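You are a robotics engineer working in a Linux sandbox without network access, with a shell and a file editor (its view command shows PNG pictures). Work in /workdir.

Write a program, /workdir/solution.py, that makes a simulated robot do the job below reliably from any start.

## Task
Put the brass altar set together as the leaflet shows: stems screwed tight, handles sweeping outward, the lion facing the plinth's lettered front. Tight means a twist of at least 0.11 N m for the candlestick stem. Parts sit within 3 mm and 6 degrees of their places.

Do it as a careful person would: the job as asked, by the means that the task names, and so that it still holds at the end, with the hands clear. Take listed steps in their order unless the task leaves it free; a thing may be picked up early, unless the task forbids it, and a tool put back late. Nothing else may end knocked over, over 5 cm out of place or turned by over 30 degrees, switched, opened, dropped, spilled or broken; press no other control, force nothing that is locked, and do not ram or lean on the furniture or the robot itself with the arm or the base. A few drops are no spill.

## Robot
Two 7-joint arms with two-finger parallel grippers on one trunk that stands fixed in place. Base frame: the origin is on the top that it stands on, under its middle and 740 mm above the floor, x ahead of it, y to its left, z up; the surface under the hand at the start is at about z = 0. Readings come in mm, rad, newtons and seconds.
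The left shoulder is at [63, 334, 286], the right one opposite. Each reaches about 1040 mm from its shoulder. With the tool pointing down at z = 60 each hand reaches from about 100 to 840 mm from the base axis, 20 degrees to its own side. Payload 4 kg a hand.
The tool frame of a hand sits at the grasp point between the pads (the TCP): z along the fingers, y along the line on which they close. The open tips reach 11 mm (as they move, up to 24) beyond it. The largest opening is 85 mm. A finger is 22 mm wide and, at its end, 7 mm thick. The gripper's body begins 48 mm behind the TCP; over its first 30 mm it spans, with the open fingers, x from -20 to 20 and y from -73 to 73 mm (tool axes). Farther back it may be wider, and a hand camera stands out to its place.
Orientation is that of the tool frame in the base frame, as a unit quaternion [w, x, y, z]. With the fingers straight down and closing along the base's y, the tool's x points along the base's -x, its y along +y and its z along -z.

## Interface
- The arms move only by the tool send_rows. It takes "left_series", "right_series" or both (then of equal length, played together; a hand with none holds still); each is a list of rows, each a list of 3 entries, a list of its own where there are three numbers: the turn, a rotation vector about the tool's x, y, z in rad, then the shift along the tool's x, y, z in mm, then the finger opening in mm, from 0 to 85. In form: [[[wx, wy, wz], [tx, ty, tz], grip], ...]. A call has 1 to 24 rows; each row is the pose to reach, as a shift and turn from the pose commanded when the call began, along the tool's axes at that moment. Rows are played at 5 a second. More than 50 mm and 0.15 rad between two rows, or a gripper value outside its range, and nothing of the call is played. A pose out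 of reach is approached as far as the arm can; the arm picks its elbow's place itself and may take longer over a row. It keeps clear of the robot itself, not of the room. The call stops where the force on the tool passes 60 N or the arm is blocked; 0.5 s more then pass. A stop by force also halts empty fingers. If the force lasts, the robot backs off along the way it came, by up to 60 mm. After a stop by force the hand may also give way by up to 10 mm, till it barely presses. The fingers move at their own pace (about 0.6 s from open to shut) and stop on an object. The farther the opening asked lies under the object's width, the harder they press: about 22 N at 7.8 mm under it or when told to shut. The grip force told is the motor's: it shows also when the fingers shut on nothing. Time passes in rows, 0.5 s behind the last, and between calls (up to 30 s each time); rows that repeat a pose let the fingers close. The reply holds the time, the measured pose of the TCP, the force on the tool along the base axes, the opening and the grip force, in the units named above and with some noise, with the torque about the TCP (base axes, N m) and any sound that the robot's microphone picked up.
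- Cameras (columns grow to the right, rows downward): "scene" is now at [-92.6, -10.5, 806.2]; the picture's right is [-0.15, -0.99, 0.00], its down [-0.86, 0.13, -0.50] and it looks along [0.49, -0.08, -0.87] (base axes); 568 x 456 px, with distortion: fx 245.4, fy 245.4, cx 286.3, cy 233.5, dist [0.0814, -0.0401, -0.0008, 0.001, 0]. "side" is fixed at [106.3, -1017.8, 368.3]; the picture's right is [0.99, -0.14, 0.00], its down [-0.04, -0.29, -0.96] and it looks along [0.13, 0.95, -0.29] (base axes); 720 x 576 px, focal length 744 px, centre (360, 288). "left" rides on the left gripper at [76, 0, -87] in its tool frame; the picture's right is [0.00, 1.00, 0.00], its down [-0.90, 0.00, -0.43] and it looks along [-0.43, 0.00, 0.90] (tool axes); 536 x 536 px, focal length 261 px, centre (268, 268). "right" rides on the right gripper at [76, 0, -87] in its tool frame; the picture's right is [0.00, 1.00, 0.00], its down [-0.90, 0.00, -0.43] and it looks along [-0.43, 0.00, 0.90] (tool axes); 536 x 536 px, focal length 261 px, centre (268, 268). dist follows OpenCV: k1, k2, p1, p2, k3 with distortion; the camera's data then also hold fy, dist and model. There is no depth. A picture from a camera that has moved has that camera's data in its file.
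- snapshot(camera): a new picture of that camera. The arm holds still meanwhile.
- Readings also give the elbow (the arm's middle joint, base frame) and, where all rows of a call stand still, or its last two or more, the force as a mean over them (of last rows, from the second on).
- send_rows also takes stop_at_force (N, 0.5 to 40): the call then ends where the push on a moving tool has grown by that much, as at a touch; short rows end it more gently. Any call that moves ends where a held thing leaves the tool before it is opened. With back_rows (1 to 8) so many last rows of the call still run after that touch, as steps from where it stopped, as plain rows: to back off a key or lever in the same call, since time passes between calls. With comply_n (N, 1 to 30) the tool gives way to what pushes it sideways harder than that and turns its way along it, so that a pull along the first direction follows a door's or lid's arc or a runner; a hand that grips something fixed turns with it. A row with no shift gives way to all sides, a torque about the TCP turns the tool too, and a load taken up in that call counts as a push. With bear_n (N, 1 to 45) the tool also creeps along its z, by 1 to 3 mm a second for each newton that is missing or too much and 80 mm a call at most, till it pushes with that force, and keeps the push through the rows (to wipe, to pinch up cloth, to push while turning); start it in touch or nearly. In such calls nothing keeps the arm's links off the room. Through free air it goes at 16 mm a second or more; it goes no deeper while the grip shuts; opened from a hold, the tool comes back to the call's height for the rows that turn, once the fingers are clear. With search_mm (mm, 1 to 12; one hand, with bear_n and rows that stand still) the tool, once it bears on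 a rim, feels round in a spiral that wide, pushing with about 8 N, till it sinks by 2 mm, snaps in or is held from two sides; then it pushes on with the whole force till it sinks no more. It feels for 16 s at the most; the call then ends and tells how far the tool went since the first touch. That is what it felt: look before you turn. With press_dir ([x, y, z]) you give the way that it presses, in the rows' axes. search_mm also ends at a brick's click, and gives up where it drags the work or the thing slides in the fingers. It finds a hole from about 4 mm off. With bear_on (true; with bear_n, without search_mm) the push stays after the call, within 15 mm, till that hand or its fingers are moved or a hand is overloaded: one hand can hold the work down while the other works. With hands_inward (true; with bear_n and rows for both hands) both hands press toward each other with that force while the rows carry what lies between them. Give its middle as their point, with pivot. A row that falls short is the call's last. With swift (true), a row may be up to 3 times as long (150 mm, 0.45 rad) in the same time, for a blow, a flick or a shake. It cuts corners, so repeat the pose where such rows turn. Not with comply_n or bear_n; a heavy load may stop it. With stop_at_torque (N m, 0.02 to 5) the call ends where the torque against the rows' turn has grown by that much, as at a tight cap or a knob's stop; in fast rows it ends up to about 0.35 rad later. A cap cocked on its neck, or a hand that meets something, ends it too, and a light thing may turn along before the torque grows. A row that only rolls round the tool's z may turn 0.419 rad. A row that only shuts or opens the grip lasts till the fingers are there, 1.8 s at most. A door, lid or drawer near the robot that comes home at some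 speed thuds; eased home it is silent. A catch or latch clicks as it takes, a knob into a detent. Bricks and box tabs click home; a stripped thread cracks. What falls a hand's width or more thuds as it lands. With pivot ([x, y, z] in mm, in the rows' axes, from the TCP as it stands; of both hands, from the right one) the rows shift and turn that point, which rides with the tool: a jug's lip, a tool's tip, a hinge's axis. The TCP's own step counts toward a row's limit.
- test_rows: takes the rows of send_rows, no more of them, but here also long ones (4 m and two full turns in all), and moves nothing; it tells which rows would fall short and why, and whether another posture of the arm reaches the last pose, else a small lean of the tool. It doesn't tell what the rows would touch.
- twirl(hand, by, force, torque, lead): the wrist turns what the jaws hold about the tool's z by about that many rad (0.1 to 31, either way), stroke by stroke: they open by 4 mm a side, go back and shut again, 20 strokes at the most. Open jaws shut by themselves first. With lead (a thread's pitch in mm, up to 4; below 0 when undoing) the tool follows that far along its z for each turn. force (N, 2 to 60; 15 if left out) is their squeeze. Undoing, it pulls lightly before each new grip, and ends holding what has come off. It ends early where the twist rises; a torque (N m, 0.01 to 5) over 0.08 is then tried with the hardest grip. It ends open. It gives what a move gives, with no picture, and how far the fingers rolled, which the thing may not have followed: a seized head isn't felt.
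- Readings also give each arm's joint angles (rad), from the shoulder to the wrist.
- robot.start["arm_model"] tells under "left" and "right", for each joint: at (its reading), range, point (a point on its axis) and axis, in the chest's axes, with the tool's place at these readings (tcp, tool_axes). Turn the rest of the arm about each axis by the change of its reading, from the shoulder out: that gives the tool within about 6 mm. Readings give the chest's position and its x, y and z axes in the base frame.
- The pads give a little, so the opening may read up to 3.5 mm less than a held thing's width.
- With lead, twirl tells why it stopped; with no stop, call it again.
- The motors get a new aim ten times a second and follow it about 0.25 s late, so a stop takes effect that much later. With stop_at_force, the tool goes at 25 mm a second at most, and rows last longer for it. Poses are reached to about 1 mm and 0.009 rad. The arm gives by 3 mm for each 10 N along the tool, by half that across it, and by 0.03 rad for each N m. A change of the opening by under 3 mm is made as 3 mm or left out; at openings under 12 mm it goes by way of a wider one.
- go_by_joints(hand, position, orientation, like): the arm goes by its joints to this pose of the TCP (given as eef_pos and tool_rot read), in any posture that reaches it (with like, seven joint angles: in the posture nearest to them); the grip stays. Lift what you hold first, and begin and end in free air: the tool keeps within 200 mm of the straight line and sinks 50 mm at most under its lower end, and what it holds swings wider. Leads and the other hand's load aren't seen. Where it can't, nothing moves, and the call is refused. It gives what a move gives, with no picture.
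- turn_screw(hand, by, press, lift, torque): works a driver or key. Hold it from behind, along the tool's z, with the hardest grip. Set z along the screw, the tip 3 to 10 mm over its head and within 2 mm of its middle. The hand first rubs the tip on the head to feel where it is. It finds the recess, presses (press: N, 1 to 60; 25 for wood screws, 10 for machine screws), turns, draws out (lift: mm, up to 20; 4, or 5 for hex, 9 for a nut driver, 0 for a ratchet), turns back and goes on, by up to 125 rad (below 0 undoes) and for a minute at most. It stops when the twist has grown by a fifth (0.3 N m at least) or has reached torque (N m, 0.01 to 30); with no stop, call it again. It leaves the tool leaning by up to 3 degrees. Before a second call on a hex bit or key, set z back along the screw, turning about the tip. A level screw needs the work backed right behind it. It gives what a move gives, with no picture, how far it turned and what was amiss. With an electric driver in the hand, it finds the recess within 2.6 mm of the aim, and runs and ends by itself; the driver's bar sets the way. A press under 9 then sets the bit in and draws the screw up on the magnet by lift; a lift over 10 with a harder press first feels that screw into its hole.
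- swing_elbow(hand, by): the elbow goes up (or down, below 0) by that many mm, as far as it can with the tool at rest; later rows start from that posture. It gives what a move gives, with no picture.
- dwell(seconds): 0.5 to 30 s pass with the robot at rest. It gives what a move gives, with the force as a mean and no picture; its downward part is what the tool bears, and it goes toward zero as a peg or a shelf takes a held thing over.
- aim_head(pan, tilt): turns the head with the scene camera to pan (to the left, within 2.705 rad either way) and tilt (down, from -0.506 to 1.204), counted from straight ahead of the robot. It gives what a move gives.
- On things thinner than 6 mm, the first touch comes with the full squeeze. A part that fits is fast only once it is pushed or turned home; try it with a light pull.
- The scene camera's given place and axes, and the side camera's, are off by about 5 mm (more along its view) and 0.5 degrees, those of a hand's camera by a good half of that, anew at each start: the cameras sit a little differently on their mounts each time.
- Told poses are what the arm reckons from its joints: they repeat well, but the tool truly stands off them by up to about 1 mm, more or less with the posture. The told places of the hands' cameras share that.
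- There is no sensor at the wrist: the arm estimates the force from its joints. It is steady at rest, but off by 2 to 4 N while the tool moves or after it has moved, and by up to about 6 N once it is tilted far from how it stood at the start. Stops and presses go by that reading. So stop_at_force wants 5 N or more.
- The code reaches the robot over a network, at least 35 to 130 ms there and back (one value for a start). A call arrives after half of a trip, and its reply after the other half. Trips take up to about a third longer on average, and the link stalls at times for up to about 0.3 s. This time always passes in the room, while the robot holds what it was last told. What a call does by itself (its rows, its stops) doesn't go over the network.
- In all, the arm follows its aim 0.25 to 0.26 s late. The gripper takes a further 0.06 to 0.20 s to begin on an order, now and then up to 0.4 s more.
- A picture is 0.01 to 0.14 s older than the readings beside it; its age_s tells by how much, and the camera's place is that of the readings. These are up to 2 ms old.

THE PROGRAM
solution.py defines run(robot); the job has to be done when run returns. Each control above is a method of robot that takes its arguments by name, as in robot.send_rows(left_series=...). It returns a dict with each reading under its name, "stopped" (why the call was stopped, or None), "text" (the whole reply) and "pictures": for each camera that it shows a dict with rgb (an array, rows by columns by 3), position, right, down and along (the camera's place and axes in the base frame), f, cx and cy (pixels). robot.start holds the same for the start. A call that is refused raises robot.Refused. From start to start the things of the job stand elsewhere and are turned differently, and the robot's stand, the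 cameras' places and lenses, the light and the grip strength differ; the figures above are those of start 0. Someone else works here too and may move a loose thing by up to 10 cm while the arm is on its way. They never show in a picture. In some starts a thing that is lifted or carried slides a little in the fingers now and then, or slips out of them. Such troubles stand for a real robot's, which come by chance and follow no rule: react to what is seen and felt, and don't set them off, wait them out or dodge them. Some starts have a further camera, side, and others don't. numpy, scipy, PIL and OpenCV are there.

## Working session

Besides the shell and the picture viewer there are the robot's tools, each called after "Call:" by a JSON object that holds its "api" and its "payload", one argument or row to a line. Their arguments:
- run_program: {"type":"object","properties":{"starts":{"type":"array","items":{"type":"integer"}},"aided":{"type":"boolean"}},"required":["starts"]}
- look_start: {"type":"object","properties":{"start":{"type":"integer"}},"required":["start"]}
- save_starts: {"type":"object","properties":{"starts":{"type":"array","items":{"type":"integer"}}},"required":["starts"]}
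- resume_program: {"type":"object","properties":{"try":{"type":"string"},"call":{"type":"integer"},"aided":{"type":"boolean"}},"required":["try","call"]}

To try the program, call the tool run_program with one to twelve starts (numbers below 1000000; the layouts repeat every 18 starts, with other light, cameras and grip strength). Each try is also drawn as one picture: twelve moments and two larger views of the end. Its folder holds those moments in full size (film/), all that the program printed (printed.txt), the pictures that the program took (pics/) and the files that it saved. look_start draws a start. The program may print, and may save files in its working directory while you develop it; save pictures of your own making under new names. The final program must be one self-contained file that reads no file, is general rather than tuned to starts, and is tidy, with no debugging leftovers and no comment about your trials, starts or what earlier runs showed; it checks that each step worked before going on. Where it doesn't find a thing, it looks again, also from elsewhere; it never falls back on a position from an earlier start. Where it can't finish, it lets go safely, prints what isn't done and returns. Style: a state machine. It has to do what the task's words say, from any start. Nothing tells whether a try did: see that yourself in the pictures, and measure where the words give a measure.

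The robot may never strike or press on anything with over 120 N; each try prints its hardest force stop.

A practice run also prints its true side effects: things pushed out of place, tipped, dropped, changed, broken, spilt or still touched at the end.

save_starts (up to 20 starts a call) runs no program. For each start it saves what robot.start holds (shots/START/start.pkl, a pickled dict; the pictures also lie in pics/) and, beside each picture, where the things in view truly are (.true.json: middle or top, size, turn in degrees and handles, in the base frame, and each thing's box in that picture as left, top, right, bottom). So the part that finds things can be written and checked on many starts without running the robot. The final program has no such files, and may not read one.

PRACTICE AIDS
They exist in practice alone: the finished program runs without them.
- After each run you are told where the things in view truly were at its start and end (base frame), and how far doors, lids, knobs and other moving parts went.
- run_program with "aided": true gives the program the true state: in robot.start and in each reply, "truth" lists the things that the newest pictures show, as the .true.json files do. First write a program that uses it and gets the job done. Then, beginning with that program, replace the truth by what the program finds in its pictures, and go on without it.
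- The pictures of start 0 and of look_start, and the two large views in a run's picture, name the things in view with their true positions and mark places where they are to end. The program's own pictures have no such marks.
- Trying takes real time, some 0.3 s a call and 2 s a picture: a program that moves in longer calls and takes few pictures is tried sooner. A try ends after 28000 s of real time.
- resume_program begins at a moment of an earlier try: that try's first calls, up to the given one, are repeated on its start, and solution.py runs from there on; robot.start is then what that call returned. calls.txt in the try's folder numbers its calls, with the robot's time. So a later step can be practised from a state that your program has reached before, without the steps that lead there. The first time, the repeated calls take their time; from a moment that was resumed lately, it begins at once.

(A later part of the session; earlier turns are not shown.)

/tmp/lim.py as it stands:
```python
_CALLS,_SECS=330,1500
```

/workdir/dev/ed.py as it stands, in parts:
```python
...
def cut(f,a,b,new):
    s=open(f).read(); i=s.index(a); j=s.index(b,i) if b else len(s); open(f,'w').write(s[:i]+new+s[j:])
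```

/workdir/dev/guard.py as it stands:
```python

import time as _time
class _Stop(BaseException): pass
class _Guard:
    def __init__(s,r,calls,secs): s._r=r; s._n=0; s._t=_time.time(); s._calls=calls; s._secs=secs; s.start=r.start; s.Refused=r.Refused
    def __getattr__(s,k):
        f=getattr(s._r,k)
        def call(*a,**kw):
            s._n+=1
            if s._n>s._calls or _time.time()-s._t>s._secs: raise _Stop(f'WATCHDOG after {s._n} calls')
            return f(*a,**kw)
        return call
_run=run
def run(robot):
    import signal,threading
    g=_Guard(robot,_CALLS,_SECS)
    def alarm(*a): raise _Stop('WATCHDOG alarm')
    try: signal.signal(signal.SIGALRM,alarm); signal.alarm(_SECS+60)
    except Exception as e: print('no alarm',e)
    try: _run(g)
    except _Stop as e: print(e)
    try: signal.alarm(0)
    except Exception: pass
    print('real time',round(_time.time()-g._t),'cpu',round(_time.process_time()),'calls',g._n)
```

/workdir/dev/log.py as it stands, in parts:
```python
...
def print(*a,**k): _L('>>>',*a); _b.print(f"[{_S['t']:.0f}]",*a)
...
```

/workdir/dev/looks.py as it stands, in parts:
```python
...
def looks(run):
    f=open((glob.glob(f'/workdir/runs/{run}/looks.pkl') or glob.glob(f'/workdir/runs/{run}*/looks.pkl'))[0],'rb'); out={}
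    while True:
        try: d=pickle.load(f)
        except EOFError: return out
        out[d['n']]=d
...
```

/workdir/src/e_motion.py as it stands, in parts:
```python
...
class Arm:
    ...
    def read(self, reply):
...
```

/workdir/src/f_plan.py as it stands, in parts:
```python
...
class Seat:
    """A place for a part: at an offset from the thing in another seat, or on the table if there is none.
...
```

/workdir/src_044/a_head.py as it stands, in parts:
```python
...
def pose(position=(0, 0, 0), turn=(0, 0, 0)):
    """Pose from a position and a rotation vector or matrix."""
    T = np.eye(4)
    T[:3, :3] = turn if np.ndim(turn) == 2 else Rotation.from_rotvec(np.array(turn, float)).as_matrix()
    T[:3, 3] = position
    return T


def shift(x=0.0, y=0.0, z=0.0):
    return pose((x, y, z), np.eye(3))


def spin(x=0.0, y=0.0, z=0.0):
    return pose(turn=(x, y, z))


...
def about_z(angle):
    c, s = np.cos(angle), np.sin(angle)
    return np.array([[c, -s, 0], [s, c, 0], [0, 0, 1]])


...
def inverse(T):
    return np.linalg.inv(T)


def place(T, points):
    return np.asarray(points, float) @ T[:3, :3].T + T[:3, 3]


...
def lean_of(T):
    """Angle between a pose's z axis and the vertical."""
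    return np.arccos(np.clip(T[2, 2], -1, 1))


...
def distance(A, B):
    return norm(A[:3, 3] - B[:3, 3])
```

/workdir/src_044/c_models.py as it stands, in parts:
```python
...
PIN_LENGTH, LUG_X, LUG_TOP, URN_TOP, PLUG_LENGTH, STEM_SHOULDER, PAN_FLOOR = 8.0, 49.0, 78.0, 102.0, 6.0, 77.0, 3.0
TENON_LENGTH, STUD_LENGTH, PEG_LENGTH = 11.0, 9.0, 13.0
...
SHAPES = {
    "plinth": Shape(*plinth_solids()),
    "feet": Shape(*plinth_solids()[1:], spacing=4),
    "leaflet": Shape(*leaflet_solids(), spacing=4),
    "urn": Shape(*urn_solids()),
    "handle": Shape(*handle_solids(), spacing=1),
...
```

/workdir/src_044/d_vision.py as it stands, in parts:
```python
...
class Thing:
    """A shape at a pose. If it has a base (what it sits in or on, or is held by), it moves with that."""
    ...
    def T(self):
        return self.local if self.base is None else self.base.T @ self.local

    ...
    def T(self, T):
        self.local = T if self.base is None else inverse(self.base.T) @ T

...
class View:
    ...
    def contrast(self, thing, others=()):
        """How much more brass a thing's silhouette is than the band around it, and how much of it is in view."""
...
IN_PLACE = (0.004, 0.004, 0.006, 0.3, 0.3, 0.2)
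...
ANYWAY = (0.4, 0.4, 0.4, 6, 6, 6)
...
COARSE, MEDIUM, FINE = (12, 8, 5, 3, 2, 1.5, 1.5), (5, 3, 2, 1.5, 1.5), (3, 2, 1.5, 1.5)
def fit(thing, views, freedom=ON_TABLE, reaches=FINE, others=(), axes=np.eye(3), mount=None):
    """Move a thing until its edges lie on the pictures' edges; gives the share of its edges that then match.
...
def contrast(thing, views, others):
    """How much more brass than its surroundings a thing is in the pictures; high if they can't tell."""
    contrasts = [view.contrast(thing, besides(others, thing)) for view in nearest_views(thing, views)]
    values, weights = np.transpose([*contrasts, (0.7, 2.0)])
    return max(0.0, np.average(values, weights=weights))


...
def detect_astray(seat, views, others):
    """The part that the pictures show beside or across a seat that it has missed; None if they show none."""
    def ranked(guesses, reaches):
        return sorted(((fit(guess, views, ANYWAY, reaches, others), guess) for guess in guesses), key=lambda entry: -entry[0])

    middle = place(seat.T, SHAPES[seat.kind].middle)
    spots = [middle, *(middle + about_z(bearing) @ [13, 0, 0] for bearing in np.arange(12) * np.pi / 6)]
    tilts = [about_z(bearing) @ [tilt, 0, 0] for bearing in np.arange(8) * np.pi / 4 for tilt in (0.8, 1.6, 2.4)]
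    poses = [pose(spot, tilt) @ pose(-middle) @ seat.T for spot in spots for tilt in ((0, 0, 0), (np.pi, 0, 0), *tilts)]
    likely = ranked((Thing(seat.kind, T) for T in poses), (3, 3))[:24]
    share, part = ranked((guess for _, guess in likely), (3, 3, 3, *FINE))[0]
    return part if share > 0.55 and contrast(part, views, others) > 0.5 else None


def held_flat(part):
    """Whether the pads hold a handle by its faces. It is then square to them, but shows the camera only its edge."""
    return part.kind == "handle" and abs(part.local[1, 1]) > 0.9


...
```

View /workdir/v/a.png

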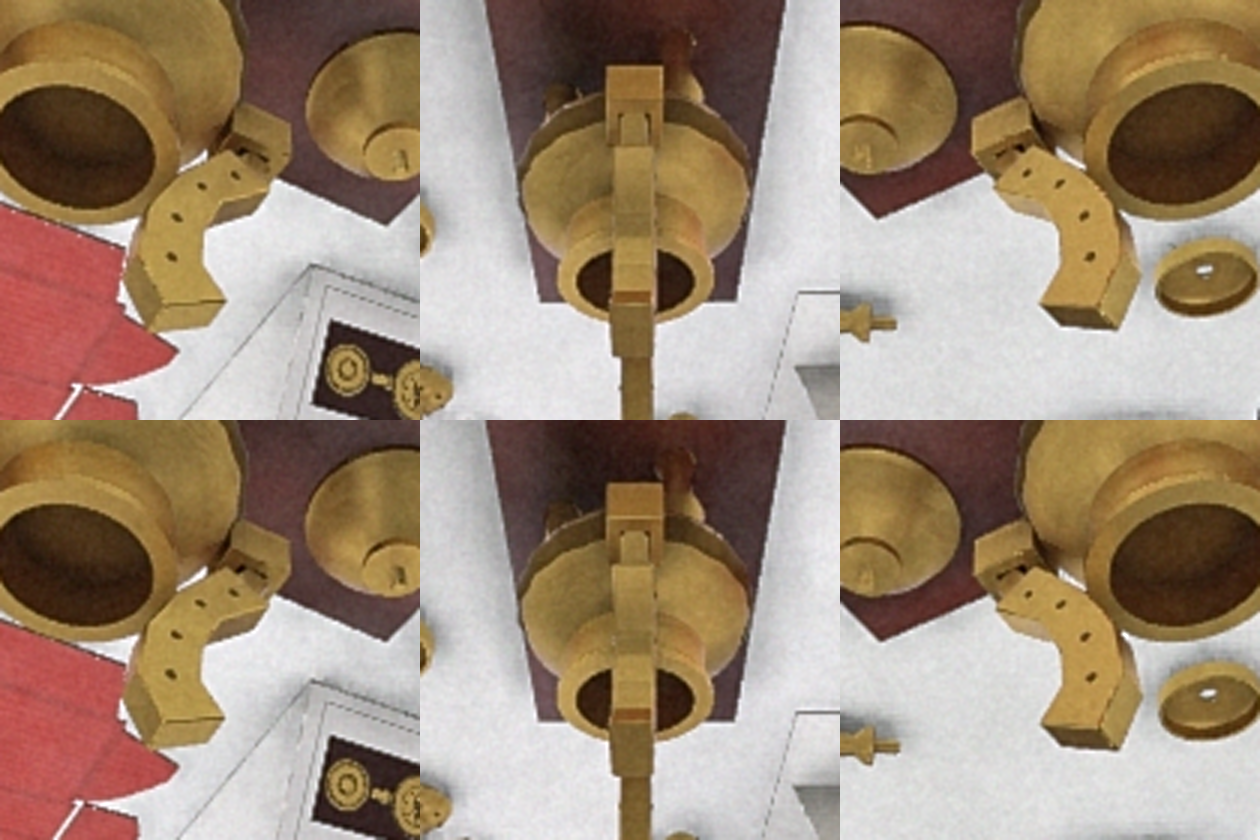

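```bash
cd /workdir && python3 - <<'EOF'
exec(open('dev/ed.py').read())
f='src/d_vision.py'
cut(f,'''    """The part that the pictures show beside or across''','''def held_flat''','''    """The part that the pictures show cocked in a seat, or beside or across it; None if they show none."""
    def ranked(guesses, reaches):
        return sorted(((fit(guess, views, ANYWAY, reaches, others), guess) for guess in guesses), key=lambda entry: -entry[0])

    def tilts(*angles):
        return [about_z(bearing) @ [angle, 0, 0] for bearing in np.arange(8) * np.pi / 4 for angle in angles]

    middle = place(seat.T, SHAPES[seat.kind].middle)
    spots = [middle, *(middle + about_z(bearing) @ [13, 0, 0] for bearing in np.arange(12) * np.pi / 6)]
    poses = [pose(spot, tilt) @ pose(-middle) @ seat.T
             for spot in spots for tilt in ((0, 0, 0), (np.pi, 0, 0), *tilts(0.8, 1.6, 2.4))]
    poses += [seat.T @ pose(turn=tilt) @ shift(z=share * seat.depth)
              for tilt in tilts(0.15, 0.3, 0.45, 0.6, 0.75) for share in (0.3, 0.7)]
    likely = ranked((Thing(seat.kind, T) for T in poses), (3, 3))[:24]
    share, part = ranked((guess for _, guess in likely), (3, 3, 3, *FINE))[0]
    return part if share > 0.55 and contrast(part, views, others) > 0.5 else None


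''')
EOF
cat > /tmp/t.py <<'EOF'
from dev.looks import *
L=looks('045_start86')
for ns in ((4,5,6),(7,8,9),(13,14,15),(24,25,26)):
    vs=[mk(L[n])[0] for n in ns]; _,th,_=mk(L[ns[-1]+1]); urn=[t for t in th if t.kind=='urn'][0]
    h=Seat('urn'); h.part=urn
    for turn in (0,np.pi):
        s=Seat("handle", h, spin(z=turn) @ shift(LUG_X, 0, LUG_TOP), TENON_LENGTH)
        if s.T[1,3]>-150:
            t0=time.time(); oth=[t for t in th if not(t.kind=='handle' and distance(t.T,s.T)<5)]
            p=detect_astray(s,vs,oth); print(ns,p and (p.middle,np.degrees(lean_of(p.T)),fit(p,vs,IN_PLACE,FINE,oth),(inverse(s.T)@p.T)[:3,3]),time.time()-t0)
EOF
python3 - <<EOF
exec(open('/tmp/t.py').read())
EOF
bash dev/build.sh dev/log.py dev/state.py /tmp/lim.py
```

```text
(4, 5, 6) (array([ 359.3 , -110.76,  126.2 ]), np.float64(33.04013675419875), np.float64(0.8715277617680446), array([-2.03, -0.13,  8.67])) 8.681480407714844
(7, 8, 9) (array([ 359.07, -110.55,  126.14]), np.float64(32.998265099520125), np.float64(0.8551526435339042), array([-1.92,  0.01,  8.92])) 8.484291076660156
(13, 14, 15) (array([ 359.32, -110.62,  126.02]), np.float64(32.89946023235485), np.float64(0.8613821386964482), array([-2.01,  0.11,  8.76])) 8.535537719726562
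(24, 25, 26) (array([ 359.05, -110.83,  126.34]), np.float64(33.0185976168976), np.float64(0.8467946731390652), array([-1.99,  0.02,  8.86])) 8.337252616882324
2241 solution.py
```

```bash
cd /workdir && ls && wc -l src/*.py solution.py && cat dev/build.sh && ls runs | tail -20
```

```text
dev
pics
runs
shots
solution.py
src
src_015
src_016
src_017
src_018
src_024
src_028
src_029
src_035
src_044
start0
tools_list.py
v
    95 src/a_head.py
    73 src/b_mesh.py
   123 src/c_models.py
   602 src/d_vision.py
   362 src/e_motion.py
   291 src/f_plan.py
   551 src/g_assembly.py
  2241 solution.py
  4338 total
#!/bin/bash
# usage: dev/build.sh [dev files...]  -> solution.py (with watchdog when dev files are given)
cd /workdir
cat src/*.py "$@" > solution.py
if [ $# -gt 0 ]; then cat dev/guard.py >> solution.py; fi
python3 -c "import ast;ast.parse(open('solution.py').read())" && wc -l solution.py
037_start66
038_start66
039_start66
040_start66
041_start76
042_start76
043_start66
044_start78
044_start79
044_start80
044_start81
044_start82
044_start83
044_start84
044_start85
044_start86
044_start87
044_start88
044_start90
045_start86
```

Call:
{"api": "resume_program", "payload": {
  "try": "044_start86",
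  "call": 167,
  "aided": true
}}

```text
start 86: the program ran to its end; ended at 1057 s after 330 calls; force stops 0; side effects: br stem0 is still touched; picture: runs/046_start86/film.png
truly, at the start (base frame, mm): altar plinth middle [360.0, -150.0, 31.0], turned -90.0 degrees; brass urn middle [375.0, -386.0, 51.0], turned -72.0 degrees; urn handle middle [219.0, -519.0, 45.0], turned -71.0 degrees; urn handle middle [240.0, -580.0, 45.0], turned -71.0 degrees; lion lid middle [206.0, -420.0, 32.0], turned 153.0 degrees; drip pan middle [228.0, -248.0, 7.0], turned 52.0 degrees; candle socket middle [110.0, 169.0, 16.0], turned 154.0 degrees; drip pan middle [174.0, -111.0, 7.0], turned 59.0 degrees; candle socket middle [420.0, 48.0, 16.0], turned 6.0 degrees; candlestick stem middle [254.0, 82.0, 14.0], turned -125.0 degrees; candlestick stem middle [393.0, -523.0, 14.0], turned -89.0 degrees; gift box leaflet middle [551.0, -530.0, 133.0], turned 90.0 degrees; handle stand middle [230.0, -550.0, 10.0], turned -71.0 degrees; red gift box lid flap middle [530.0, -150.0, 2.0], turned to -0.0 degrees (shut 90.0, open 0.0); red gift box right lid wing middle [595.0, -56.0, 2.0], turned to 0.0 degrees (shut 90.0, open 0.0); red gift box lid middle [597.0, -150.0, 2.0], turned to -0.0 degrees (shut 90.0, open 0.0)
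truly, at the end (base frame, mm): altar plinth middle [360.0, -150.0, 31.0], turned -90.0 degrees; brass urn middle [360.0, -150.0, 65.0], turned -90.0 degrees; urn handle middle [360.0, -206.0, 117.0], turned -90.0 degrees; urn handle middle [360.0, -94.0, 117.0], turned 89.0 degrees; lion lid middle [360.0, -150.0, 140.0], turned -90.0 degrees; drip pan middle [228.0, -248.0, 7.0], turned 52.0 degrees; candle socket middle [110.0, 169.0, 16.0], turned 154.0 degrees; drip pan middle [174.0, -111.0, 7.0], turned 59.0 degrees; candle socket middle [420.0, 48.0, 16.0], turned 6.0 degrees; candlestick stem middle [207.0, 29.0, 71.0], turned -9.0 degrees; candlestick stem middle [360.0, -260.0, 98.0], turned -51.0 degrees; red gift box lid flap middle [530.0, -150.0, 2.0], turned to -0.0 degrees (shut 90.0, open 0.0); altar set leaflet middle [557.0, 210.0, 133.0], turned -88.0 degrees; red gift box right lid wing middle [595.0, -56.0, 2.0], turned to 0.0 degrees (shut 90.0, open 0.0); red gift box lid middle [597.0, -150.0, 2.0], turned to -0.0 degrees (shut 90.0, open 0.0)
truly, parts that move: red gift box lid flap turns from 90 (shut) to 0 (open) degrees: -0 at the start, -0 to -0 on the way, -0 at the end; red gift box right lid wing turns from 90 (shut) to 0 (open) degrees: 0 at the start, 0 to 0 on the way, 0 at the end; red gift box lid turns from 90 (shut) to 0 (open) degrees: -0 at the start, -0 to -0 on the way, -0 at the end; red gift box left lid wing turns from 90 (shut) to 0 (open) degrees: 0 at the start, 0 to 0 on the way, 0 at the end; red gift box left back ear turns from 90 (shut) to 0 (open) degrees: 0 at the start, 0 to 0 on the way, 0 at the end; red gift box back wall turns from 90 (shut) to 0 (open) degrees: -0 at the start, -0 to -0 on the way,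 -0 at the end; red gift box right back ear turns from 90 (shut) to 0 (open) degrees: 0 at the start, 0 to 0 on the way, 0 at the end
[353] the handle seems to be out of place
[376] the handle is in its seat, but not home
[412] (handle slid 2)
[488] (lid slid 2)
[603] carry: the stem can't be set down as it is held
[603] (stem at [256.  82.  42.] bottom 28, grasped at t=601)
[1057] WATCHDOG after 332 calls
[1057] real time 907 cpu 194 calls 332
```

```bash
cd /workdir && cat src/a_head.py src/g_assembly.py
```

```text
"""Assemble the brass altar set: urn, handles, lion lid, stems, drip pans and sockets, in the leaflet's order.

Every part has a 3D model whose edges are fitted to the hand cameras' pictures, on the table, in the fingers and
in its place. Grasps and paths are chosen against a model of the hands, the arms and the things on the table.
A state machine (class Assembly) takes each part through look, pick, fit and check, and starts it over when a
check fails. Lengths are in mm, angles in rad, poses are 4 x 4 matrices in the base frame.
"""
import collections
import contextlib
import functools
import itertools

import cv2
import numpy as np
from scipy.spatial import cKDTree
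from scipy.spatial.transform import Rotation

UP = np.array([0.0, 0.0, 1.0])
HANDS = ("left", "right")


# ---------------------------------------------------------------- poses

def pose(position=(0, 0, 0), turn=(0, 0, 0)):
    """Pose from a position and a rotation vector or matrix."""
    T = np.eye(4)
    T[:3, :3] = turn if np.ndim(turn) == 2 else Rotation.from_rotvec(np.array(turn, float)).as_matrix()
    T[:3, 3] = position
    return T


def shift(x=0.0, y=0.0, z=0.0):
    return pose((x, y, z), np.eye(3))


def spin(x=0.0, y=0.0, z=0.0):
    return pose(turn=(x, y, z))


def about_y(angle):
    c, s = np.cos(angle), np.sin(angle)
    return np.array([[c, 0, s], [0, 1, 0], [-s, 0, c]])


def about_z(angle):
    c, s = np.cos(angle), np.sin(angle)
    return np.array([[c, -s, 0], [s, c, 0], [0, 0, 1]])


def swing(start, end):
    """The rotation vector of the shortest turn that takes one direction to another."""
    axis = np.cross(start, end)
    return unit(axis) * np.arctan2(norm(axis), start @ end)


def lifted(T, height):
    return shift(z=height) @ T


def inverse(T):
    return np.linalg.inv(T)


def place(T, points):
    return np.asarray(points, float) @ T[:3, :3].T + T[:3, 3]


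def turn_of(T):
    return Rotation.from_matrix(T[:3, :3]).as_rotvec()


def yaw_of(T):
    return np.arctan2(T[1, 0], T[0, 0])


def lean_of(T):
    """Angle between a pose's z axis and the vertical."""
    return np.arccos(np.clip(T[2, 2], -1, 1))


def norm(v):
    return np.linalg.norm(v, axis=-1)


def unit(v):
    return v / np.maximum(norm(v), 1e-12)[..., None]


def wrap(angle):
    return (angle + np.pi) % (2 * np.pi) - np.pi


def distance(A, B):
    return norm(A[:3, 3] - B[:3, 3])


# ---------------------------------------------------------------- the state machine

SWEEPS = [((320, 520), (330, 310), (310, 100)), ((230, 580), (390, 430), (390, 190), (270, 30))]
NUDGES = (0, 0, 1.3, -1.3, 2.6, -2.6)
TWIST, THREAD_PITCH, THREAD_LENGTH = 0.17, 1.0, 4.0
MOST_STATES, MOST_SETBACKS, MOST_SURVEYS, MOST_REPAIRS = 800, 40, 10, 8


def upright(x, y, z, yaw):
    return pose((x, y, z), (0, 0, yaw)) @ TOOL_DOWN


class Assembly:
    """Each state is a method that does one step, checks it, and gives the next state."""

    def __init__(self, robot):
        self.robot = robot
        self.arms = [Arm(robot, name) for name in HANDS]
        self.plinth = Seat("plinth")
        self.seats = altar_seats(self.plinth)
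        self.leaflets, self.loose, self.phantoms, self.stand = [], [], [], None
        self.views, self.spot, self.job, self.calibrated = [], None, None, False
        self.step, self.surveys, self.repairs, self.setbacks = self.seats[0].kind, 0, 0, collections.Counter()

    def run(self):
        state = self.begin
        for _ in range(MOST_STATES):
            try:
                state = state()
            except (Setback, ValueError, self.robot.Refused) as trouble:
                print(f"{state.__name__}: {trouble}")
                self.setbacks[self.job and self.job.key] += 1
                state = self.recover
            if state is None:
                break

    # ------------------------------------------------------------ what is known

    @property
    def things(self):
        seated = [seat.part for seat in (self.plinth, *self.seats)]
        return [thing for thing in (*seated, self.stand, *self.loose, *self.leaflets) if thing]

    @property
    def open_seats(self):
        return [seat for seat in self.seats if seat.part is None]

    @property
    def missing(self):
        """The kinds of the parts that are neither in their seats nor known to lie anywhere."""
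        wanted = collections.Counter(seat.kind for seat in self.open_seats)
        return list((wanted - collections.Counter(part.kind for part in self.loose)).elements())

    def cloud(self, arm, without=None):
        """Points on all that an arm's hand has to keep off: the things, the head's pole, and both arms' columns."""
        clouds = [place(thing.T, thing.shape.cloud) for thing in besides(self.things, without)]
        for other in self.arms:
            clouds += [column(*other.shoulder[:2], 48, 0, 190),
                       column(*other.shoulder[:2], 62, 190, 345 if other is arm else 750)]
        return np.vstack([*clouds, column(*POLE, 60, 0, 800)])

    def locate(self, thing, views):
        """Fit a thing to the pictures, beginning with what it stands on; tells how well they bear it out."""
        root = [thing, *thing.bases][-1]
        if root.level:
            root.T = lifted(root.T, -root.bottom)
        if root in self.loose:
            return evidence(thing, views, self.things)
        for seat in self.seats:
            if seat.part:
                seat.part.T = seat.T
        start, tries = root.T, []
        for freedom, reaches, handicap in ((NUDGED, MEDIUM, 0), (ON_TABLE, COARSE, 0.08)):
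            root.T = start
            tries.append((fit(root, views, freedom, reaches, self.things) - handicap, root.T))
        share, root.T = max(tries, key=lambda entry: entry[0])
        return share if thing is root else fit(thing, views, IN_PLACE, FINE, self.things)

    def judge(self, seat, views):
        """Note a part that the pictures show in an open seat: as done if it is home, else as loose."""
        home = Thing(seat.kind, seat.T)
        self.loose = [part for part in self.loose if part.kind != seat.kind or norm(part.middle - home.middle) > 25]
        part = detect_seated(seat, views, self.things) or detect_astray(seat, views, self.things)
        if part and seat.holds(part) and seat.tight == seat.threaded:
            seat.part = Thing(seat.kind, seat.T, seat.under.part)
        elif part:
            print(f"the {seat.kind} is in its seat, but not home")
            self.loose.append(part)
        return part is not None

    def look_at(self, seat):
        """Close pictures of a seat, with what it is on fitted to them."""
        views = self.look_around(place(seat.T, SHAPES[seat.kind].middle), 110)
        self.locate(seat.under.part, views)
        return views

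    def found_in(self, seats):
        """Whether a lost part turns up in one of these seats."""
        return any(self.judge(seat, self.look_at(seat)) for seat in seats if seat.tried and seat.under.part)

    def confirmed(self, seat, views):
        part = detect_seated(seat, views, besides(self.things, seat.part))
        return part is not None and seat.holds(part)

    def measure_load(self):
        """See how the part sits in the fingers; gives the picture, with the part screened off."""
        job, view = self.job, self.job.arm.look()
        before = job.part.T
        share = detect_load(job.part, job.grasp.point, view, self.things)
        if held_flat(job.part) and (lean_of(inverse(before) @ job.part.T) > 0.2 or distance(before, job.part.T) > 12):
            # Too little shows of it to tell how far it has gone; it is taken to hang lower.
            job.part.T, share = lifted(before, -15), 0.0
        if job.arm.width < 3 or (share < 0.25 and not job.given_up):
            raise Setback(f"the {job.part.kind} has slipped")
        view.screens.append(Thing(job.part.kind, job.part.T))
        return view

    # ------------------------------------------------------------ getting about

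    def fly(self, arm, goal, load=None):
        """Go high over everything to a goal; a hand that is down among the things first finds its way out."""
        if arm.aim[2, 3] < 240:
            hand, cloud = Gripper(arm.width, load), self.cloud(arm)
            hub = arm.before(arm.aim[1, 3], arm.angles(arm.aim)[0][6])
            if not arm.take_first(routes(arm, arm.aim, hub, hand, cloud, (20, 12))):
                arm.take_first(reversed(list(ascents(arm.aim, FLIGHT_HEIGHT, hand, cloud))))
        arm.fly(goal)

    def park(self, arm):
        if not arm.parked:
            self.fly(arm, upright(130, 700 * arm.side, 400, np.pi + 1.2 * arm.side))
            arm.parked = True

    def make_ready(self, arm, goal, load=None):
        """Clear the other arm away, and bring this one high up on the way to a goal, with its elbow up."""
        self.park(*besides(self.arms, arm))
        self.fly(arm, arm.before(goal[1, 3], arm.angles(goal)[0][6]), load)

    def travel(self, arm, goal, load=None):
        """Go to a goal on a free path; if the arm can't follow any from its posture, from a fresh one high up."""
        def ways():
            task = (arm, arm.aim, goal, Gripper(arm.width, load), self.cloud(arm))
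            return itertools.chain(low_routes(*task), routes(*task, (25, 12))) if load else routes(*task, (20, 12))

        step = 20 if load else 32
        if not arm.take_first(ways(), step):
            self.make_ready(arm, goal, load)
            if not arm.take_first(ways(), step):
                raise Setback("no free way")

    def look_around(self, spot, reach):
        """Pictures of a spot from several sides, by the arm that is at work if it can get there."""
        for arm in sorted(self.arms, key=lambda arm: arm.parked):
            goals, views = viewpoints(arm, spot, reach, self.cloud(arm)), []
            if goals and arm.parked:
                self.make_ready(arm, goals[0])
            for goal in goals:
                with contextlib.suppress(Setback):
                    self.travel(arm, goal)
                    views.append(arm.look())
            if views:
                return views
        raise Setback("no place to look from")

    # ------------------------------------------------------------ states: finding things

    def begin(self):
        for arm in self.arms:
            arm.rise()
        return self.survey

    def survey(self):
        """Look over the whole table with both hands, from other places each time, and find the plinth."""
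        self.job, self.views = None, []
        self.surveys += 1
        if self.surveys > MOST_SURVEYS:
            return None
        for arm, other in (self.arms, self.arms[::-1]):
            self.park(other)
            for x, y in SWEEPS[(self.surveys - 1) % len(SWEEPS)]:
                self.fly(arm, upright(x, arm.side * y, FLIGHT_HEIGHT, np.pi) @ spin(y=0.2))
                self.views.append(arm.look())
        T = detect_plinth(self.views, self.plinth.part, [seat.part for seat in self.seats if seat.part])
        if T is None:
            return self.survey
        self.plinth.part = self.plinth.part or Thing("plinth", T)
        self.plinth.part.T = T
        return self.identify if self.calibrated else self.calibrate

    def calibrate(self):
        """Find how the cameras sit on their mounts from views of the plinth, and where the leaflets stand."""
        plinth = self.plinth.part
        for arm in self.arms:
            self.park(arm)
        self.robot.aim_head(pan=0.0, tilt=1.0)
        overview = View(self.robot.snapshot(camera="scene")["pictures"]["scene"])
        fit(Thing("plinth", plinth.T), [overview], FIXED, COARSE, mount=overview.mount)
        self.leaflets = detect_leaflets(overview)
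        for arm in self.arms:
            position, cloud = np.array([min(plinth.T[0, 3], 340), plinth.T[1, 3], 170]), self.cloud(arm)
            middle = pose(position, arm.posture(position, -UP)[2])
            goals = [goal for goal in (middle @ spin(z=roll) for roll in (-2.4, -0.8, 0.8, 2.4))
                     if arm.reaches([goal]) and gripper(85.0).gap(goal, cloud) > 15]
            self.make_ready(arm, goals[0] if goals else middle)
            for goal in goals:
                self.travel(arm, goal)
                self.views.append(arm.look())
            fit(Thing("plinth", plinth.T), [view for view in self.views if view.mount is arm.mount],
                (*ON_TABLE[:5], 1e-4), COARSE + FINE, mount=arm.mount)
        fit(plinth, self.views, ON_TABLE, COARSE)
        self.calibrated = True
        return self.identify

    def examine(self):
        """Take a close look round the spot where a part was put down or lost."""
        self.job = None
        if self.found_in(seat for seat in self.open_seats if seat.under.part and norm((seat.T[:3, 3] - self.spot)[:2]) < 45):
            return self.choose
        self.views = self.look_around(self.spot, 150)
        plinth = self.plinth.part
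        if norm((self.spot - plinth.middle)[:2]) < 200 and self.locate(plinth, self.views) < 0.35:
            return self.survey
        return self.identify

    def identify(self):
        """Bring what is known of the loose parts up to date with the latest pictures."""
        views, untouched = self.views, not any(seat.tried for seat in self.seats) and not self.setbacks
        gone = [thing for thing in (self.stand, *self.loose) if thing and contrast(thing, views, self.things) < 0.3]
        self.loose = [part for part in self.loose if part not in gone and part.base not in gone]
        if self.stand in gone:
            self.stand = None
        flips = (0,) if self.stand else (0, np.pi)
        wanted = self.missing * untouched + ["rack", "stand"] * (self.stand is None)
        for thing in detect(views, wanted, self.things, LAID_OUT):
            if thing.kind in self.missing:
                self.loose.append(thing)
            elif self.stand is None:
                self.stand = Thing("stand", facing(thing.T, views, SLOT_MARKS, lambda view: 0.55 - view.colour[..., 0]))
        if self.stand and "handle" in self.missing:
            self.loose += detect_handles(self.stand, views, self.things, flips)[:self.missing.count("handle")]
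        self.loose += detect(views, self.missing, [*self.things, *self.phantoms], ANYHOW)
        return self.choose

    # ------------------------------------------------------------ states: taking a part

    def choose(self):
        """Plan the next move: a part to its seat if the hand can get there, else to a handier pose or place."""
        self.job = None
        kind = self.step
        if self.setbacks.total() > MOST_SETBACKS or self.repairs > MOST_REPAIRS:
            return None
        if not self.open_seats or self.open_seats[0].kind != kind:
            return self.inspect
        seats = [seat for seat in self.open_seats if seat.kind == kind]
        parts = [part for part in self.loose if part.kind == kind]
        if not parts:
            print(f"no {kind} found; looking again")
            return self.choose if self.found_in(seats) else self.survey
        pairs = [(part, seat) for part in parts for seat in seats if kind == "handle" or lean_of(part.T) < 0.3]
        begun = [(part, seat) for part, seat in pairs if distance(part.T, seat.T) < 20]
        self.job = self.direct_job(begun or pairs) or self.staging_job(parts, seats) or self.shoving_job(parts)
        if self.job is None:
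            raise Setback(f"no way to take the {kind}")
        return self.approach

    def direct_job(self, pairs):
        """The best job for one of these pairs of a part and a seat, counting what the other part will then cost."""
        def with_sequel(job):
            moves = [(part, [seat]) for part, seat in pairs if part is not job.part and seat not in job.seats]
            return self.cost_after(job.part, job.seats[0], moves), job

        return cheapest([self.plan(part, [seat]) for part, seat in pairs], with_sequel)[1]

    def staging_job(self, parts, goals):
        """The job that gives one of the parts the best pose that it can, at a place from which it gets on well."""
        options = {part: self.stagings(part) for part in parts}
        for rank, part in itertools.product(range(max(map(len, options.values()))), parts):
            for seats in options[part][rank:rank + 1]:
                if self.plan(part, seats)[1]:
                    lying = lean_of(seats[0].T) > 1.4
                    onward = [(part, other) for other in (options[part][:rank] if lying else []) or [goals]]
                    for seat in seats:
                        seat.cost += self.cost_after(part, seat, onward)
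                    return self.plan(part, seats)[1]
        return None

    def shoving_job(self, parts):
        shoves = [best_shove(arm, part, self.cloud(arm, part), self.setbacks) for part in parts for arm in self.arms]
        return min(shoves, key=lambda shove: shove[0])[1]

    def stagings(self, part):
        """Lists of places where a part can wait for a better grasp, the best list first."""
        cloud = self.cloud(self.arms[0], part)
        slots = [slot_seats(self.stand, self.loose)] if part.kind == "handle" and self.stand else []
        return slots + [table_seats(part, rest, self.arms, cloud) for rest in stages(part)]

    def cost_after(self, part, seat, moves):
        """What the cheapest of the moves (each a part and seats) would cost once a part is in a seat."""
        start, part.T = part.T, seat.T
        costs = [self.plan(*move)[0] for move in moves]
        part.T = start
        return min(*costs, 15.0) if costs else 0.0

    def plan(self, part, seats):
        return best_job(self.arms, part, seats, self.cloud, self.setbacks)

    def approach(self):
        """Close in on the part, looking at it on the way; it may have been moved meanwhile."""
        job, arm, part = self.job, self.job.arm, self.job.part
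        planned, views = job.pick, []
        self.make_ready(arm, planned)
        arm.set_fingers(job.grasp.opening)
        for back in STAND_OFFS:
            if views:
                arm.move([job.pick @ shift(z=-back)], step=5, stop_at_force=8)
            else:
                self.travel(arm, job.pick @ shift(z=-back))
            views.append(arm.look())
            if part.base is None and len(views) == 1:
                settle(part, views, self.things, 0.06)
            if self.locate(part, views) < 0.4:
                if contrast(part, views, self.things) > 0.3 and self.setbacks[job.key]:
                    self.phantoms.append(part)
                raise Setback(f"the {part.kind} is not where it was")
            if distance(job.pick, planned) > 10 or norm(turn_of(inverse(planned) @ job.pick)) > 0.3:
                arm.move([arm.aim @ shift(z=back - STAND_OFFS[0])])
                return self.choose
        arm.move([job.pick], step=2, stop_at_force=8)
        return self.grasp if job.seats else self.shove

    def shove(self):
        """Push the part out of its tight spot."""
        job, arm = self.job, self.job.arm
        self.setbacks[job.key] += 1
        arm.follow([pose(job.stroke) @ arm.aim], step=3, stop_at_force=8)
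        job.part.T = pose(job.stroke) @ job.part.T
        return self.recover

    def grasp(self):
        """Shut the fingers on the part and lift it."""
        job, arm, part = self.job, self.job.arm, self.job.part
        job.seat, job.turn = job.seats[0], np.eye(4)
        if job.seat.threaded and distance(part.T, job.seat.T) < STUD_LENGTH - 1.5:
            return self.screw
        arm.set_fingers(0)
        if not max(3, job.grasp.width - 6.5) < arm.width < job.grasp.width + 2.5:
            raise Setback(f"the fingers shut at {arm.width:.1f} mm on the {part.kind}")
        self.loose.remove(part)
        part.put(part.T, arm)
        part.local = shift(y=-(part.local @ job.grip)[1, 3]) @ part.local
        arm.move([lifted(arm.aim, 25)], step=5, stop_at_force=25)
        self.measure_load()
        return self.carry

    # ------------------------------------------------------------ states: putting it in

    def carry(self):
        """Bring the part over the seat that suits the way it is held."""
        job = self.job
        job.under_way = True
        if not job.choose_seat(self.cloud(job.arm)):
            raise Setback(f"the {job.part.kind} can't be set down as it is held")
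        job.seat.tried = True
        self.travel(job.arm, job.over(HOVERS[0]), job.part)
        return self.align if job.seat.under else self.set_down

    def align(self):
        """Look at the part and its seat together, from two heights."""
        job, arm, views = self.job, self.job.arm, []
        for height in HOVERS:
            arm.follow([job.over(height)], step=5, stop_at_force=8)
            views.append(self.measure_load())
            if job.swung:
                return self.carry
            if self.locate(job.seat.under.part, views) < 0.3:
                raise Setback(f"the {job.seat.under.kind} is not where it was")
        return self.insert

    def lower(self, slack, nudges):
        """Lower the part till it bears on something; tells whether it is then within slack of its place.

        While it isn't, this is tried again with each nudge along the camera's line of sight, where pictures tell least.
        A loose fit is not pressed home, as that would shake the parts that are already in.
        """
        job, arm = self.job, self.job.arm
        past = -SHORTFALL if job.seat.under and not job.seat.threaded else 4
        for nudge in nudges:
            aside = pose(nudge * unit(np.cross(arm.aim[:3, 1], UP)))
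            arm.follow([raised(arm.aim, job.over(3)[2, 3]), aside @ job.over(3)], step=4, stop_at_force=8)
            arm.follow([aside @ job.over(-job.seat.depth - past)], step=1.5, stop_at_force=6)
            if job.height > slack:
                self.measure_load()
            if job.height < slack:
                return True
        return False

    def insert(self):
        """Lower the part till it is home; if it keeps standing on the rim, feel for the hole."""
        job, arm = self.job, self.job.arm
        job.tries += 1
        slack = 2 + (THREAD_LENGTH + 0.3 if job.seat.threaded else SHORTFALL)
        if not self.lower(slack, NUDGES) and job.tries > 1:
            self.lower(slack, NUDGES[:1])
            arm.play([arm.aim] * 2, bear_n=10, search_mm=4, press_dir=(-arm.aim[2, :3]).tolist())
            self.measure_load()
        if -3 < job.height < slack:
            return self.screw if job.seat.threaded else self.release
        arm.move([lifted(arm.aim, job.seat.depth + 10)], step=5, stop_at_force=25)
        if job.tries < 3:
            return self.align
        raise Setback(f"the {job.part.kind} doesn't go in")

    def screw(self):
        """Turn the stem down till it is tight. On its stud it stands by itself, so a poor hold can be mended."""
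        job, arm, part, seat = self.job, self.job.arm, self.job.part, self.job.seat
        if job.held and (distance(job.pick, arm.T) > 1.5 or np.pi - lean_of(arm.T) > 0.02):
            part.put(lifted(seat.T @ job.turn, THREAD_LENGTH))
            arm.set_fingers(job.grasp.opening)
            arm.move([job.pick], step=4, stop_at_force=8)
        part.put(part.T)
        if seat.tight:
            arm.twirl(-6, 2 * TWIST, -THREAD_PITCH)
        for _ in range(5):
            arm.twirl(25, TWIST, THREAD_PITCH)
            seat.tight = "rose to the torque" in (arm.stopped or "")
            if seat.tight:
                return self.release
        raise Setback("the stem doesn't get tight")

    def set_down(self):
        """Lower the part till it bears on the table."""
        job, arm = self.job, self.job.arm
        self.setbacks[job.key] += 1
        self.measure_load()
        if job.swung and not job.given_up:
            return self.carry
        self.lower(3, (0, 0))
        if not arm.stopped:
            arm.follow([lifted(arm.aim, -30)], step=1.5, stop_at_force=6)
        return self.release

    def release(self):
        """Let go and draw back."""
        job, arm, part = self.job, self.job.arm, self.job.part
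        part.put(part.T)
        arm.set_fingers(max(arm.width + 6, job.grasp.opening))
        if abs(arm.squeeze) > 5:
            raise Setback(f"the fingers don't open from the {part.kind}")
        arm.move([arm.aim @ shift(z=-RETREAT)], step=8)
        self.spot = part.middle
        return self.check if job.seat.under else self.examine

    def check(self):
        """See from two sides whether the part sits where it was put."""
        job, arm, seat = self.job, self.job.arm, self.job.seat
        self.loose = [*besides(self.loose, job.part), Thing(seat.kind, seat.T)]
        views, cloud = [arm.look()], self.cloud(arm)
        aside = min((lifted(arm.aim, 40) @ spin(z=roll) for roll in (1.4, -1.4)),
                    key=lambda T: arm.strain(T) - job.grasp.open.gap(T, cloud, 25))
        if arm.reaches([aside]) and job.grasp.open.gap(aside, cloud) > 10:
            self.travel(arm, aside)
            views.append(arm.look())
        else:
            views += self.look_at(seat)
        self.locate(seat.under.part, views)
        if not self.judge(seat, views):
            raise Setback(f"the {seat.kind} is not where it was put")
        if seat not in self.seats and seat.part:
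            self.loose.append(seat.part)
        if seat not in self.seats or seat.part is None:
            self.setbacks[job.key] += 1
        return self.choose

    # ------------------------------------------------------------ states: trouble and the end

    def recover(self):
        """Put down what is still held; else get the hand clear, and look where the part has got to."""
        job = self.job
        if job is None:
            return self.survey
        arm, part = job.arm, job.part
        arm.lift_elbow()
        if job.held:
            arm.set_fingers(0)
            if arm.width > 3:
                return self.put_back if job.under_way and not job.given_up else self.let_go
            part.put(lifted(part.T, -part.bottom))
        self.loose = besides(self.loose, part)
        self.spot = part.middle
        arm.set_fingers(max(arm.width, job.grasp.opening))
        arm.follow([lifted(arm.aim @ shift(z=-RETREAT), 10)], step=8)
        return self.examine

    def put_back(self):
        """Find a place on the table for a part that can't go to its seat now."""
        job, arm = self.job, self.job.arm
        job.given_up = True
        arm.follow([lifted(arm.aim, 20)], step=5, stop_at_force=25)
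        self.measure_load()
        cloud = self.cloud(arm)
        for rest in stages(job.part) + FALLEN[job.part.kind]:
            job.seats = table_seats(job.part, rest, self.arms, cloud)
            if job.choose_seat(cloud):
                return self.carry
        return self.let_go

    def let_go(self):
        """Lower the part straight down till it bears on something, and open the fingers there."""
        job, arm = self.job, self.job.arm
        job.seat = Seat(job.part.kind)
        arm.follow([lifted(arm.aim, -job.part.bottom - 10)], step=3, stop_at_force=6)
        return self.release

    def inspect(self):
        """After each step of the leaflet, look the whole set over; a part that is not home any more is done again."""
        plinth = self.plinth.part
        views = self.look_around(plinth.middle + 70 * UP, 170)
        self.locate(plinth, views)
        for seat in self.seats:
            if seat.part and not self.confirmed(seat, views) and not self.confirmed(seat, self.look_at(seat)):
                print(f"the {seat.kind} seems to be out of place")
                self.spot, self.step = seat.part.middle, seat.kind
                self.repairs += 1
                for other in [other for other in self.seats if other.part and seat.part in (other.part, *other.part.bases)]:
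                    other.part = None
                return self.examine
        if not self.open_seats:
            return None
        self.step = self.open_seats[0].kind
        return self.choose

    def finish(self):
        """Take the hands clear, and say what is not done."""
        try:
            if self.job and self.job.held:
                self.let_go()()
            for arm in self.arms:
                self.park(arm)
        except (Setback, self.robot.Refused) as trouble:
            print(f"the hands could not be taken clear: {trouble}")
        left = [seat.kind for seat in self.open_seats]
        print(f"not in place: {', '.join(left)}" if left else "the altar set is together")


def run(robot):
    assembly = Assembly(robot)
    try:
        assembly.run()
    finally:
        assembly.finish()
```

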